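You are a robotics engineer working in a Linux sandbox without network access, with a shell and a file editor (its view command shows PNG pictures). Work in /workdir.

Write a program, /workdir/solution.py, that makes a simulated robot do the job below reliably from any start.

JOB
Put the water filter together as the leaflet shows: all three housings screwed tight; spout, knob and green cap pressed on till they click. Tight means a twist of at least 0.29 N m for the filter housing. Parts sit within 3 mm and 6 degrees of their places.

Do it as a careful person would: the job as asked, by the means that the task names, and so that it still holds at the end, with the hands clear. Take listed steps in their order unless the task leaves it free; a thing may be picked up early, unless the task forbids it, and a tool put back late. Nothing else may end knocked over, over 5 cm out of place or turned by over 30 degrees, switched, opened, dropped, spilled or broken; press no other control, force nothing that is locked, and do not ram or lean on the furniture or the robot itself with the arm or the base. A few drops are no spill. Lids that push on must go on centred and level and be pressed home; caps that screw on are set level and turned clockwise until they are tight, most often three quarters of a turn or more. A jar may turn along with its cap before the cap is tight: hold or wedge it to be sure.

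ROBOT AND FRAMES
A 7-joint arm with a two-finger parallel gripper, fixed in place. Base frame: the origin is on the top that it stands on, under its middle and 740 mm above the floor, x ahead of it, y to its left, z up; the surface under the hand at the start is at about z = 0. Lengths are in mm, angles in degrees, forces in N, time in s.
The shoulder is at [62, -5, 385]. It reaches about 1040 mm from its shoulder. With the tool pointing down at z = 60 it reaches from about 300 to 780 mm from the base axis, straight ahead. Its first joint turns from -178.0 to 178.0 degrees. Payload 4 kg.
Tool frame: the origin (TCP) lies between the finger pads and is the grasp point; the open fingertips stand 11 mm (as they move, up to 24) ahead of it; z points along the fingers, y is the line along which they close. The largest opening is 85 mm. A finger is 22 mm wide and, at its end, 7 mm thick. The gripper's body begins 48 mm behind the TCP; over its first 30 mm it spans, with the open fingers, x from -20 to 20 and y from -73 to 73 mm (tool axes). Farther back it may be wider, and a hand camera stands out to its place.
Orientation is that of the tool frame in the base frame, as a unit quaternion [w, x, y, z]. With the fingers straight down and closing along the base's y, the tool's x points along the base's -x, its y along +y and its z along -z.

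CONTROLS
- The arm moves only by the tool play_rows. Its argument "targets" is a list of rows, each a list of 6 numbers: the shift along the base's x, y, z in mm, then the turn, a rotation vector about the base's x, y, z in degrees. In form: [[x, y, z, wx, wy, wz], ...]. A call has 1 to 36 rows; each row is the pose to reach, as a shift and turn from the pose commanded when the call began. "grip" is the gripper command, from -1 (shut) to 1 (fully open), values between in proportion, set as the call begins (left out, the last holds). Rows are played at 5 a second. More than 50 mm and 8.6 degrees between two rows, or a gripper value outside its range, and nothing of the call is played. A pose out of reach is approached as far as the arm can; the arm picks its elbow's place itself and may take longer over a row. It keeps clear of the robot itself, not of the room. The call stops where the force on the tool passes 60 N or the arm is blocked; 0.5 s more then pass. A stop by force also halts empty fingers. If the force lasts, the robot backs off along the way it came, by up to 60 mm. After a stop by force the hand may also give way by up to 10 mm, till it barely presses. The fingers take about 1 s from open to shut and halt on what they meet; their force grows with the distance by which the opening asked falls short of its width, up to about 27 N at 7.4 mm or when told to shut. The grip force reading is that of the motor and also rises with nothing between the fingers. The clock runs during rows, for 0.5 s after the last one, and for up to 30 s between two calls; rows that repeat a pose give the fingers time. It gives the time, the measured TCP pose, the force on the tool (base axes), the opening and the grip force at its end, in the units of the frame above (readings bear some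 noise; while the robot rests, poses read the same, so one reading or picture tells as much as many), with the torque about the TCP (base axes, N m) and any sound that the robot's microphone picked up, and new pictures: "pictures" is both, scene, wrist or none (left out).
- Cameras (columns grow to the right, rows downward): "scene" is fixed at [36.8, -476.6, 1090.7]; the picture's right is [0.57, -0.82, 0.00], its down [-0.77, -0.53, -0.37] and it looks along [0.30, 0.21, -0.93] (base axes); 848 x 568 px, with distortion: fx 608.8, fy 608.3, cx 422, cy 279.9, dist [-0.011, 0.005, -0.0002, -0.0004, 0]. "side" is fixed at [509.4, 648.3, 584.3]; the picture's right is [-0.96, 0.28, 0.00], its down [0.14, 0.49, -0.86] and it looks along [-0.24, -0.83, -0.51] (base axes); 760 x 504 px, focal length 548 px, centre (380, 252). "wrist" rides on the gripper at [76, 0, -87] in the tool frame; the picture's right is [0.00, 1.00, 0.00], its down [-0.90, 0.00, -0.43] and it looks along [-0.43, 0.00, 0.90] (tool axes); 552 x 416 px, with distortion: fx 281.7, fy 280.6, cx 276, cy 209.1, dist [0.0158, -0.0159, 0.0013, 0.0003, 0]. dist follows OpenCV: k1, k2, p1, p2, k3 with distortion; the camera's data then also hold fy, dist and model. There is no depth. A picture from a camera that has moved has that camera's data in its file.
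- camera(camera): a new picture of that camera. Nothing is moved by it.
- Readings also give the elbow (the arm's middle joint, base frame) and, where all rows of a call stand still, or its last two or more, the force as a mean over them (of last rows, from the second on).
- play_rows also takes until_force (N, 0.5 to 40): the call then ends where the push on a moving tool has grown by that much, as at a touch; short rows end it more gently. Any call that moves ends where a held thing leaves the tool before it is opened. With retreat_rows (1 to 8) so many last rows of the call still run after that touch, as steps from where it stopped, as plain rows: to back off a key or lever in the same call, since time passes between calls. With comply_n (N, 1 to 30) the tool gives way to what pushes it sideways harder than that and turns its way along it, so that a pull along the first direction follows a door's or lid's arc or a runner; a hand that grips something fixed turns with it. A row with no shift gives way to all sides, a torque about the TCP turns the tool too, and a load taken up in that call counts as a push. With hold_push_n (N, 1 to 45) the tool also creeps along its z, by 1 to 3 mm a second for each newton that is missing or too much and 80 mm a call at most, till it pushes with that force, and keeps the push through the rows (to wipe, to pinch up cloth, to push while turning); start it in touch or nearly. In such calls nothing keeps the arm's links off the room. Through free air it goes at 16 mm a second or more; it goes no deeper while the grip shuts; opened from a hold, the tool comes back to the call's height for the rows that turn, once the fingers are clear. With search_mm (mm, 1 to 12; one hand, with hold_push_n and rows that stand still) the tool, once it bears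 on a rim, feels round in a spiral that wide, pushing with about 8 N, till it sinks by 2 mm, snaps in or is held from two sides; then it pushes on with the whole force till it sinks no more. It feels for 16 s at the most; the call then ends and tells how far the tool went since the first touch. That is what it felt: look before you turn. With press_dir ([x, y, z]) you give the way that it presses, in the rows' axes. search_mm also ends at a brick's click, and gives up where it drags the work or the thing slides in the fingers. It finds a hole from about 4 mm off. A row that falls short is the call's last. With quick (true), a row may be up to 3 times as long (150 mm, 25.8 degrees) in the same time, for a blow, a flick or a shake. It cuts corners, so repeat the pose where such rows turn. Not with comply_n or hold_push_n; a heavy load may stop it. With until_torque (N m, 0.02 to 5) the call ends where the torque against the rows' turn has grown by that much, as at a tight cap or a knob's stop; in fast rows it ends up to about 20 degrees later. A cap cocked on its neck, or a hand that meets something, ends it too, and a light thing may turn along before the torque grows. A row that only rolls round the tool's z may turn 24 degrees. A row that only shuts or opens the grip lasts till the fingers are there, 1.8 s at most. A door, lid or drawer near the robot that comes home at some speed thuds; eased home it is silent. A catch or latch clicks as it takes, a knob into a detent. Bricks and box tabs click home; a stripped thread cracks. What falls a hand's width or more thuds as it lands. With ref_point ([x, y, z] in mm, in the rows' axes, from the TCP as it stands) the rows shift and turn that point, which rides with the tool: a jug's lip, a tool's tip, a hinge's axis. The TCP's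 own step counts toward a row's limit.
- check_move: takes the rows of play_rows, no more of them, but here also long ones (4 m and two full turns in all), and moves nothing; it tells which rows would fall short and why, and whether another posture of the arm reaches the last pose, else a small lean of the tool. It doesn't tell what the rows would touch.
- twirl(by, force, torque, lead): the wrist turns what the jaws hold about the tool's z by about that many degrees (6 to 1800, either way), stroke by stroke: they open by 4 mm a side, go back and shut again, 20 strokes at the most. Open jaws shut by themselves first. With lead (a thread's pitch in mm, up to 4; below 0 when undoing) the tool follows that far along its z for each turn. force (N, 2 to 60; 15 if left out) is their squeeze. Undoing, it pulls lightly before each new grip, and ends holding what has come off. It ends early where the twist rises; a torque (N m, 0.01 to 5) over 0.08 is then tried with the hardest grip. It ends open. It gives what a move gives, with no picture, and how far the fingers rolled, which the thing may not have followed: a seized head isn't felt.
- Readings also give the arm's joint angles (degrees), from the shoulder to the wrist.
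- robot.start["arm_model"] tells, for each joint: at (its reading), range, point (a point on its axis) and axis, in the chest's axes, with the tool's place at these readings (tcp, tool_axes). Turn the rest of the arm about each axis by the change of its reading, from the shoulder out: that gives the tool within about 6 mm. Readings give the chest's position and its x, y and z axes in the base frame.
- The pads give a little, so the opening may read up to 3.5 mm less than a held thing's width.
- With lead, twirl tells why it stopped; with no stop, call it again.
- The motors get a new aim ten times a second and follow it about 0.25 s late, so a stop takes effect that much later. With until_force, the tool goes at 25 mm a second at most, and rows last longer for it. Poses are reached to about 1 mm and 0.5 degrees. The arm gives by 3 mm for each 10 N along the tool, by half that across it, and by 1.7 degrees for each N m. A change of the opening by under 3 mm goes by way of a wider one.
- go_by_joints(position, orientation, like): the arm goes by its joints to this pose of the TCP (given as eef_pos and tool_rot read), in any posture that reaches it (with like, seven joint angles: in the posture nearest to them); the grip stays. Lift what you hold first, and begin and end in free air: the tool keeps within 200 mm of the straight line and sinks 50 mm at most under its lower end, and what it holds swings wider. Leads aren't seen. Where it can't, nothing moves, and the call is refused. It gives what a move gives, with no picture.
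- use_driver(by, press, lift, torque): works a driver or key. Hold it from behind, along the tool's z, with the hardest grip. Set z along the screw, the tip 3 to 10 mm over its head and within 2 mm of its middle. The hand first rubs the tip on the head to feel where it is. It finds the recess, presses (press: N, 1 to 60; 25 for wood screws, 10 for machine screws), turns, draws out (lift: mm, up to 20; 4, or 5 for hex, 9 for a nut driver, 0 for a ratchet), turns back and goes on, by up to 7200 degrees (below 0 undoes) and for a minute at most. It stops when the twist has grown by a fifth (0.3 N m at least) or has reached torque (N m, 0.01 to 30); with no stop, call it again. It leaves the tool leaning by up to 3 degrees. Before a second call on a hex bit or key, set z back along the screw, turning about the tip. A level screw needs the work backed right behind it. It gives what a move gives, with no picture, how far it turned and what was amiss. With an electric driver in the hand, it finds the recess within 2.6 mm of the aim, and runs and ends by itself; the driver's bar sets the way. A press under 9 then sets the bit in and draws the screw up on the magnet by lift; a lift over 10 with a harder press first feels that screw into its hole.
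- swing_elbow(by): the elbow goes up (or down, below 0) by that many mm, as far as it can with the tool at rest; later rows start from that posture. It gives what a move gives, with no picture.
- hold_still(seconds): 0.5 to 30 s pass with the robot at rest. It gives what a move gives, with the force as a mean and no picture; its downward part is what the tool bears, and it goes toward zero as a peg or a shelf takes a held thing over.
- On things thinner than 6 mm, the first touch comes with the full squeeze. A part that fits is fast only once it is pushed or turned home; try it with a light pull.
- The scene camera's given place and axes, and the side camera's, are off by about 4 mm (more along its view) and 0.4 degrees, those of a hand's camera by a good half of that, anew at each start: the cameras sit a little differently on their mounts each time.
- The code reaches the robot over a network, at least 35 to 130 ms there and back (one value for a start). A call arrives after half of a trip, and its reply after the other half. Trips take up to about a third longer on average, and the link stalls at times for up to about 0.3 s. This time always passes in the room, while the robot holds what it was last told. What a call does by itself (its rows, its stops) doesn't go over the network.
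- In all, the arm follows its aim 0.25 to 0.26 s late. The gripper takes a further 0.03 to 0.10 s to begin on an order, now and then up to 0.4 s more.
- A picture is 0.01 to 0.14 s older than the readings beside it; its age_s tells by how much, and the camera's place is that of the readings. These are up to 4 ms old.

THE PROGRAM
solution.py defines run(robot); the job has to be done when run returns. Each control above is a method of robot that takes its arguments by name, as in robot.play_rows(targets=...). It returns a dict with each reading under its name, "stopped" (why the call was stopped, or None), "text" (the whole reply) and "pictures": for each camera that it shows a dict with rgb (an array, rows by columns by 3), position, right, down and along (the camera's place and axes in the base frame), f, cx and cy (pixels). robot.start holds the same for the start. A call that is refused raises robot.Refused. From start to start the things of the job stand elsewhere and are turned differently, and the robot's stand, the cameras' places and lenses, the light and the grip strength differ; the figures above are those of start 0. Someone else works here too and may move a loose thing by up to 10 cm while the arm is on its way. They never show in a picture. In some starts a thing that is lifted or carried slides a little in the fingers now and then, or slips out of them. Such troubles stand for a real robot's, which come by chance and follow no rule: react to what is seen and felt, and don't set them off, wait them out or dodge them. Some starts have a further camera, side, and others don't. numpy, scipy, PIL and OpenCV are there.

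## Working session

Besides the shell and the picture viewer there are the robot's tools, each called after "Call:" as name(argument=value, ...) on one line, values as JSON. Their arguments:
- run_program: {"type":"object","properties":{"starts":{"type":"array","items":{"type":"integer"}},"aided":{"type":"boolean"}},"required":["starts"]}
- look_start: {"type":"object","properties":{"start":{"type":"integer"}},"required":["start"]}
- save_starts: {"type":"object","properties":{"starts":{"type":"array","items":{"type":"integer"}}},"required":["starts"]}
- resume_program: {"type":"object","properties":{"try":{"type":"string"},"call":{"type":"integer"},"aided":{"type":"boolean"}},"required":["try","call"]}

Start 0 reads:
clock: 0.0
eef_pos: [543.2, -19.0, 256.3]
tool_rot: [0.0, 0.0, 1.0, 0.0]
ft_force: [0.1, 0.7, -0.2]
torque: [-0.02, 0.0, -0.02]
finger_gap: 85.3
grasp_force: 0.1
joint angles: [26.9, 38.1, 47.8, 93.3, -31.0, 62.6, -150.5]
elbow: [298.7, 113.7, 712.7]
chest position: [0.1, -0.0, 384.9]
chest axes: [[1.0, 0.0004, 0.0], [-0.0004, 1.0, 0.0], [0.0, 0.0, 1.0]]
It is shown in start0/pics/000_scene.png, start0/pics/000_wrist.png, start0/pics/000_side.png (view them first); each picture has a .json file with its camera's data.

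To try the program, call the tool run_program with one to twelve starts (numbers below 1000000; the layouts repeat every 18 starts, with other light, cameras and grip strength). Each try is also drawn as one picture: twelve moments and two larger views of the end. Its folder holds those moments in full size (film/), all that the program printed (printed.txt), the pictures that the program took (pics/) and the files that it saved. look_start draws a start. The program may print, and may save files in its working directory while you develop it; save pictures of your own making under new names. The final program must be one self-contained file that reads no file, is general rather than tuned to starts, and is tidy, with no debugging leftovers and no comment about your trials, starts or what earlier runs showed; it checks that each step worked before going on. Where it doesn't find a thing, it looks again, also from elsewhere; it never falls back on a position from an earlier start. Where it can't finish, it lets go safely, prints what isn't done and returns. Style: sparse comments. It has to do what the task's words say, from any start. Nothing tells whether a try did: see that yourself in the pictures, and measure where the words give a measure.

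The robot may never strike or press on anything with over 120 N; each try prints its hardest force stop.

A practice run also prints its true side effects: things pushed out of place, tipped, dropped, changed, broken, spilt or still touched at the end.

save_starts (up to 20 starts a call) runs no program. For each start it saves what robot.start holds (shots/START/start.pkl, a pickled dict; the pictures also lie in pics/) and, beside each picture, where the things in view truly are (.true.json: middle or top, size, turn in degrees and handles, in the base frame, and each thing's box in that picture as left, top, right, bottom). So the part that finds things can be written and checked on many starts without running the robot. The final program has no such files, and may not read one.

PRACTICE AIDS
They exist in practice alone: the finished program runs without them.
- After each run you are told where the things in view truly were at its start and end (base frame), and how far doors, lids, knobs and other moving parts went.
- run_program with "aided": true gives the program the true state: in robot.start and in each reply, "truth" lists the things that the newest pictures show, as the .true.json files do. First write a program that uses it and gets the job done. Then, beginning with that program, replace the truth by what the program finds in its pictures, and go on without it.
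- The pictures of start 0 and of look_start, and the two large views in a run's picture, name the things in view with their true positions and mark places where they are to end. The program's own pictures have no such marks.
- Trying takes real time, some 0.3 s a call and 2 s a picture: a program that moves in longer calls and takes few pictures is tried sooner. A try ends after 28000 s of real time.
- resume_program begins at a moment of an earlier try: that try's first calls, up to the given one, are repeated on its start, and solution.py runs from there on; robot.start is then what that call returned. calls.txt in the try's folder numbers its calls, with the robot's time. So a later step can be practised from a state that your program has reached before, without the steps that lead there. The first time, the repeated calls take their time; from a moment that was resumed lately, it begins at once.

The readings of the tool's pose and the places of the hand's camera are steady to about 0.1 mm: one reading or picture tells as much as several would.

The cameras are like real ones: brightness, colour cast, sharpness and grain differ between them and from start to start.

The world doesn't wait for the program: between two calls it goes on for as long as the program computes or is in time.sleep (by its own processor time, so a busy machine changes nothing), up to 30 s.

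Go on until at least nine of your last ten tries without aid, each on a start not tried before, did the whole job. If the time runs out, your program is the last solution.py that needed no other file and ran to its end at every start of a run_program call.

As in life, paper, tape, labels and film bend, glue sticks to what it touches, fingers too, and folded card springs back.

```bash
cd /workdir; ls -laR . | head -50; nproc; free -g; python3 -c "import cv2, scipy, numpy; print(cv2.__version__, scipy.__version__, numpy.__version__)"
```

```text
.:
total 16
drwxr-xr-x  4 agent agent 4096 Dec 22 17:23 .
drwxr-xr-x 22 root  root  4096 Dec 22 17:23 ..
drwxr-xr-x  2 agent agent 4096 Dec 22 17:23 pics
drwxr-xr-x  3 agent agent 4096 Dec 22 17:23 start0

./pics:
total 8
drwxr-xr-x 2 agent agent 4096 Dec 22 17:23 .
drwxr-xr-x 4 agent agent 4096 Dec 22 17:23 ..

./start0:
total 12
drwxr-xr-x 3 agent agent 4096 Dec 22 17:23 .
drwxr-xr-x 4 agent agent 4096 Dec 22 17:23 ..
drwxr-xr-x 2 agent agent 4096 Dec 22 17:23 pics

./start0/pics:
total 1404
drwxr-xr-x 2 agent agent   4096 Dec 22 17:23 .
drwxr-xr-x 3 agent agent   4096 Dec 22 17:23 ..
-rw-r--r-- 1 agent agent    272 Jan  1  1970 000_scene.json
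-rw-r--r-- 1 agent agent 619107 Jan  1  1970 000_scene.png
-rw-r--r-- 1 agent agent    193 Jan  1  1970 000_side.json
-rw-r--r-- 1 agent agent 529586 Jan  1  1970 000_side.png
-rw-r--r-- 1 agent agent    271 Jan  1  1970 000_wrist.json
-rw-r--r-- 1 agent agent 261162 Jan  1  1970 000_wrist.png
2
               total        used        free      shared  buff/cache   available
Mem:               3           0           3           0           0           3
Swap:              0           0           0
4.12.0 1.16.1 2.3.5
```

View /workdir/start0/pics/000_scene.png

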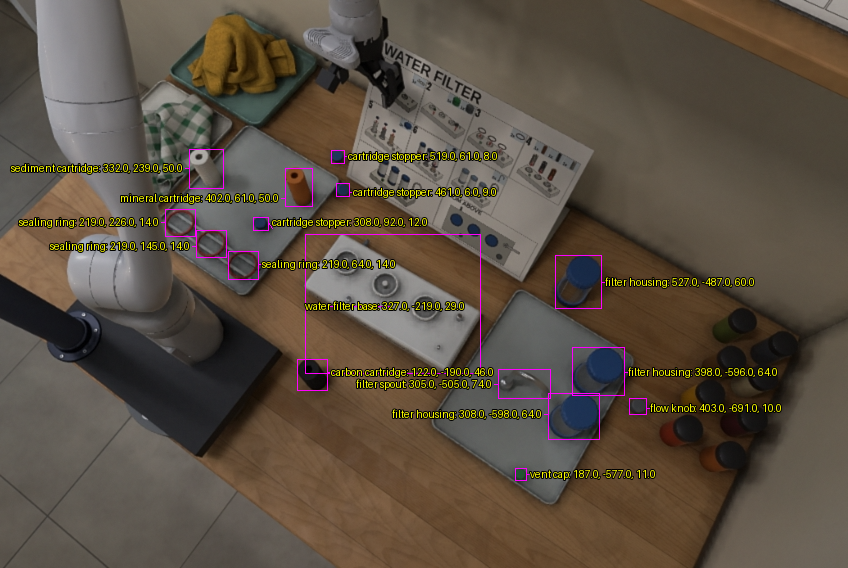

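View /workdir/start0/pics/000_wrist.png

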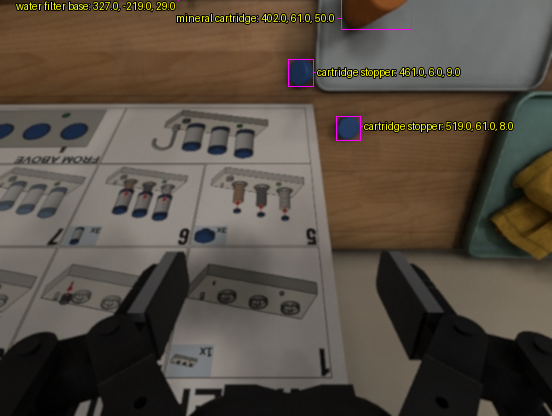

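View /workdir/start0/pics/000_side.png

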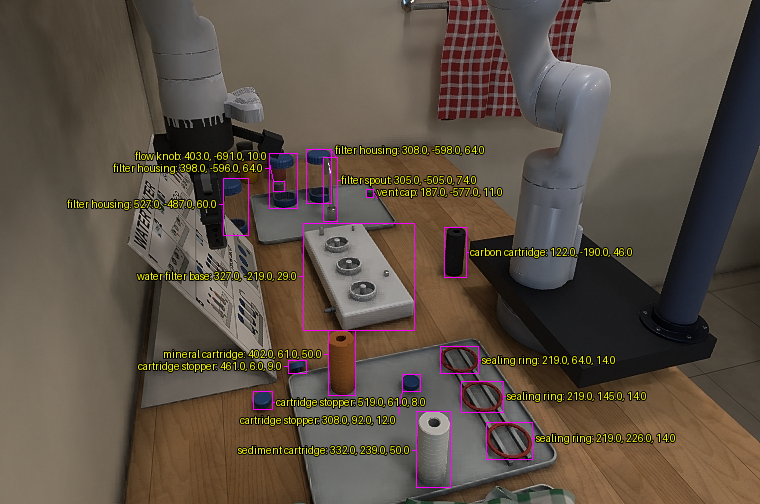

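Call:
save_starts(starts=[0,1,2,3,4,5,6,7,8,9,10,11,12,13,14,15,16,17])

```text
shots/0: start.pkl, pics/000_scene.true.json, pics/000_wrist.true.json, pics/000_side.true.json
shots/1: start.pkl, pics/000_scene.true.json, pics/000_wrist.true.json, pics/000_side.true.json
shots/2: start.pkl, pics/000_scene.true.json, pics/000_wrist.true.json, pics/000_side.true.json
shots/3: start.pkl, pics/000_scene.true.json, pics/000_wrist.true.json, pics/000_side.true.json
shots/4: start.pkl, pics/000_scene.true.json, pics/000_wrist.true.json, pics/000_side.true.json
shots/5: start.pkl, pics/000_scene.true.json, pics/000_wrist.true.json, pics/000_side.true.json
shots/6: start.pkl, pics/000_scene.true.json, pics/000_wrist.true.json, pics/000_side.true.json
shots/7: start.pkl, pics/000_scene.true.json, pics/000_wrist.true.json, pics/000_side.true.json
shots/8: start.pkl, pics/000_scene.true.json, pics/000_wrist.true.json, pics/000_side.true.json
shots/9: start.pkl, pics/000_scene.true.json, pics/000_wrist.true.json, pics/000_side.true.json
shots/10: start.pkl, pics/000_scene.true.json, pics/000_wrist.true.json, pics/000_side.true.json
shots/11: start.pkl, pics/000_scene.true.json, pics/000_wrist.true.json, pics/000_side.true.json
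shots/12: start.pkl, pics/000_scene.true.json, pics/000_wrist.true.json, pics/000_side.true.json
shots/13: start.pkl, pics/000_scene.true.json, pics/000_wrist.true.json, pics/000_side.true.json
shots/14: start.pkl, pics/000_scene.true.json, pics/000_wrist.true.json, pics/000_side.true.json
shots/15: start.pkl, pics/000_scene.true.json, pics/000_wrist.true.json, pics/000_side.true.json
shots/16: start.pkl, pics/000_scene.true.json, pics/000_wrist.true.json, pics/000_side.true.json
shots/17: start.pkl, pics/000_scene.true.json, pics/000_wrist.true.json, pics/000_side.true.json
```

```bash
cd /workdir; cat start0/pics/*.json; ls shots/0 shots/0/pics; cat shots/0/pics/*scene.true.json
```

```text
{"position": [36.8, -476.6, 1090.7], "right": [0.5651, -0.825, 0.0], "down": [-0.7667, -0.5252, -0.3692], "along": [0.3046, 0.2086, -0.9294], "f": 608.8, "cx": 422.0, "cy": 279.9, "fy": 608.3, "dist": [-0.011, 0.005, -0.0002, -0.0004, 0], "model": "radial", "age_s": 0.04}{"position": [509.4, 648.3, 584.3], "right": [-0.9603, 0.279, 0.0], "down": [0.1414, 0.4868, -0.862], "along": [-0.2405, -0.8278, -0.5069], "f": 548.2, "cx": 380.0, "cy": 252.0, "age_s": 0.045}{"position": [467.8, -18.3, 343.6], "right": [-0.0003, 1.0, 0.0019], "down": [0.9018, -0.0006, 0.4321], "along": [0.4321, 0.0018, -0.9018], "f": 281.7, "cx": 276.0, "cy": 209.1, "fy": 280.6, "dist": [0.0158, -0.0159, 0.0013, 0.0003, 0], "model": "radial", "age_s": 0.019}shots/0:
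pics
start.pkl

shots/0/pics:
000_scene.json
000_scene.png
000_scene.true.json
000_side.json
000_side.png
000_side.true.json
000_wrist.json
000_wrist.png
000_wrist.true.json
{"time_s": 0.0, "things": [{"name": "water filter base", "centre": [327.0, -219.0, 29.0], "size": [310.0, 149.0, 58.0], "yaw": -87.0, "tilt": 0, "foot_top_z": [0.0, 58.0], "box": [305, 234, 480, 373]}, {"name": "sealing ring", "centre": [219.0, 226.0, 14.0], "size": [58.0, 58.0, 4.0], "yaw": -90.0, "tilt": 0, "foot_top_z": [12.0, 16.0], "box": [165, 209, 195, 236]}, {"name": "sediment cartridge", "centre": [332.0, 239.0, 50.0], "size": [36.0, 34.0, 92.0], "yaw": -139.0, "tilt": 0, "foot_top_z": [4.0, 96.0], "box": [189, 149, 223, 188]}, {"name": "cartridge stopper", "centre": [461.0, 6.0, 9.0], "size": [26.0, 26.0, 16.0], "yaw": 11.0, "tilt": 41, "foot_top_z": [-7.0, 26.0], "box": [336, 183, 349, 196]}, {"name": "sealing ring", "centre": [219.0, 145.0, 14.0], "size": [58.0, 58.0, 4.0], "yaw": -90.0, "tilt": 0, "foot_top_z": [12.0, 16.0], "box": [196, 230, 226, 257]}, {"name": "carbon cartridge", "centre": [122.0, -190.0, 46.0], "size": [36.0, 34.0, 92.0], "yaw": 59.0, "tilt": 0, "foot_top_z": [0.0, 92.0], "box": [297, 359, 327, 390]}, {"name": "cartridge stopper", "centre": [308.0, 92.0, 12.0], "size": [26.0, 26.0, 16.0], "yaw": -107.0, "tilt": 0, "foot_top_z": [4.0, 21.0], "box": [253, 217, 268, 230]}, {"name": "sealing ring", "centre": [219.0, 64.0, 14.0], "size": [58.0, 58.0, 4.0], "yaw": -90.0, "tilt": 0, "foot_top_z": [12.0, 16.0], "box": [228, 251, 258, 279]}, {"name": "mineral cartridge", "centre": [402.0, 61.0, 50.0], "size": [36.0, 34.0, 92.0], "yaw": 126.0, "tilt": 0, "foot_top_z": [4.0, 96.0], "box": [285, 168, 312, 206]}, {"name": "cartridge stopper", "centre": [519.0, 61.0, 8.0], "size":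 [26.0, 26.0, 16.0], "yaw": -2.0, "tilt": 0, "foot_top_z": [0.0, 17.0], "box": [331, 150, 344, 163]}, {"name": "filter housing", "centre": [308.0, -598.0, 64.0], "size": [58.0, 58.0, 119.0], "yaw": -24.0, "tilt": 0, "foot_top_z": [4.0, 123.0], "box": [548, 393, 599, 439]}, {"name": "filter housing", "centre": [527.0, -487.0, 60.0], "size": [58.0, 58.0, 119.0], "yaw": 166.0, "tilt": 0, "foot_top_z": [0.0, 119.0], "box": [555, 255, 601, 308]}, {"name": "filter housing", "centre": [398.0, -596.0, 64.0], "size": [58.0, 58.0, 119.0], "yaw": 167.0, "tilt": 0, "foot_top_z": [4.0, 123.0], "box": [572, 347, 624, 395]}, {"name": "filter spout", "centre": [305.0, -505.0, 74.0], "size": [77.0, 22.0, 141.0], "yaw": -90.0, "tilt": 2, "foot_top_z": [2.0, 146.0], "box": [498, 369, 550, 398]}, {"name": "flow knob", "centre": [403.0, -691.0, 10.0], "size": [26.0, 26.0, 20.0], "yaw": 132.0, "tilt": 0, "foot_top_z": [0.0, 20.0], "box": [629, 398, 646, 414]}, {"name": "vent cap", "centre": [187.0, -577.0, 11.0], "size": [18.0, 18.0, 14.0], "yaw": -133.0, "tilt": 0, "foot_top_z": [4.0, 19.0], "box": [515, 468, 526, 480]}]}
```

```bash
cd /workdir; python3 -c "
import pickle
s=pickle.load(open('shots/0/start.pkl','rb'))
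for k,v in s.items():
    if k=='pictures':
        for c,p in v.items(): print(c,{a:(b if a!='rgb' else b.shape) for a,b in p.items()})
    else: print(k,v)
"
python3 -c "
import cv2,numpy as np
for g in range(3):
    ims=[cv2.imread(f'shots/{i}/pics/000_scene.png') for i in range(g*6,g*6+6)]
    print([i.shape for i in ims])
    ims=[cv2.resize(i,(848,568)) for i in ims]
    cv2.imwrite(f'pics/m{g}.png',np.vstack([np.hstack(ims[i:i+2]) for i in (0,2,4)]))
"
```

```text
stopped None
text clock: 0.0
eef_pos: [543.2, -19.0, 256.3]
tool_rot: [0.0, 0.0, 1.0, 0.0]
ft_force: [0.1, 0.7, -0.2]
torque: [-0.02, 0.0, -0.02]
finger_gap: 85.3
grasp_force: 0.1
joint angles: [26.9, 38.1, 47.8, 93.3, -31.0, 62.6, -150.5]
elbow: [298.7, 113.7, 712.7]
chest position: [0.1, -0.0, 384.9]
chest axes: [[1.0, 0.0004, 0.0], [-0.0004, 1.0, 0.0], [0.0, 0.0, 1.0]]
clock 0.0
eef_pos [543.2, -19.0, 256.3]
tool_rot [0.0, 0.0, 1.0, 0.0]
ft_force [0.1, 0.7, -0.2]
torque [-0.02, 0.0, -0.02]
finger_gap 85.3
grasp_force 0.1
joint angles [26.9, 38.1, 47.8, 93.3, -31.0, 62.6, -150.5]
elbow [298.7, 113.7, 712.7]
chest position [0.1, -0.0, 384.9]
chest axes [[1.0, 0.0004, 0.0], [-0.0004, 1.0, 0.0], [0.0, 0.0, 1.0]]
scene {'position': array([  36.8, -476.6, 1090.7]), 'right': array([ 0.5651, -0.825 ,  0.    ]), 'down': array([-0.7667, -0.5252, -0.3692]), 'along': array([ 0.3046,  0.2086, -0.9294]), 'f': 608.8, 'cx': 422.0, 'cy': 279.9, 'fy': 608.3, 'dist': array([-0.011 ,  0.005 , -0.0002, -0.0004,  0.    ]), 'model': 'radial', 'age_s': 0.04, 'rgb': (568, 848, 3)}
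wrist {'position': array([467.8, -18.3, 343.6]), 'right': array([-3.0e-04,  1.0e+00,  1.9e-03]), 'down': array([ 9.018e-01, -6.000e-04,  4.321e-01]), 'along': array([ 0.4321,  0.0018, -0.9018]), 'f': 281.7, 'cx': 276.0, 'cy': 209.1, 'fy': 280.6, 'dist': array([ 0.0158, -0.0159,  0.0013,  0.0003,  0.    ]), 'model': 'radial', 'age_s': 0.019, 'rgb': (416, 552, 3)}
side {'position': array([509.4, 648.3, 584.3]), 'right': array([-0.9603,  0.279 ,  0.    ]), 'down': array([ 0.1414,  0.4868, -0.862 ]), 'along': array([-0.2405, -0.8278, -0.5069]), 'f': 548.2, 'cx': 380.0, 'cy': 252.0, 'age_s': 0.045, 'rgb': (504, 760, 3)}
arm_model {'at': [26.9, 38.11, 47.84, 93.3, -31.01, 62.64, -150.47], 'range': [[-175.0, 175.0], [-126.0, 126.0], [-175.0, 175.0], [2.0, 145.0], [-175.0, 175.0], [-117.0, 117.0], [-175.0, 175.0]], 'point': [[60.0, 0.0, -128.3], [62.4, -4.8, 0.0], [181.1, 48.3, 165.6], [298.3, 112.5, 328.2], [460.9, 26.8, 229.6], [542.9, -19.4, 181.0], [543.1, -19.3, 13.5]], 'axis': [[0.0, 0.0, 1.0], [-0.4524, 0.8918, 0.0], [-0.5504, -0.2792, -0.7868], [0.2165, 0.8624, -0.4575], [-0.7733, 0.4376, 0.4589], [0.4926, 0.8703, 0.0002], [-0.0007, 0.0002, 1.0]], 'slides': [False, False, False, False, False, False, False], 'tcp': [543.2, -19.3, -128.5], 'tool_axes': [[-1.0, -0.0003, -0.0007], [-0.0003, 1.0, -0.0002], [0.0007, -0.0002, -1.0]]}
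[(568, 848, 3), (568, 848, 3), (568, 848, 3), (568, 848, 3), (568, 848, 3), (568, 848, 3)]
[(568, 848, 3), (568, 848, 3), (568, 848, 3), (568, 848, 3), (568, 848, 3), (568, 848, 3)]
[(568, 848, 3), (568, 848, 3), (568, 848, 3), (568, 848, 3), (568, 848, 3), (568, 848, 3)]
```

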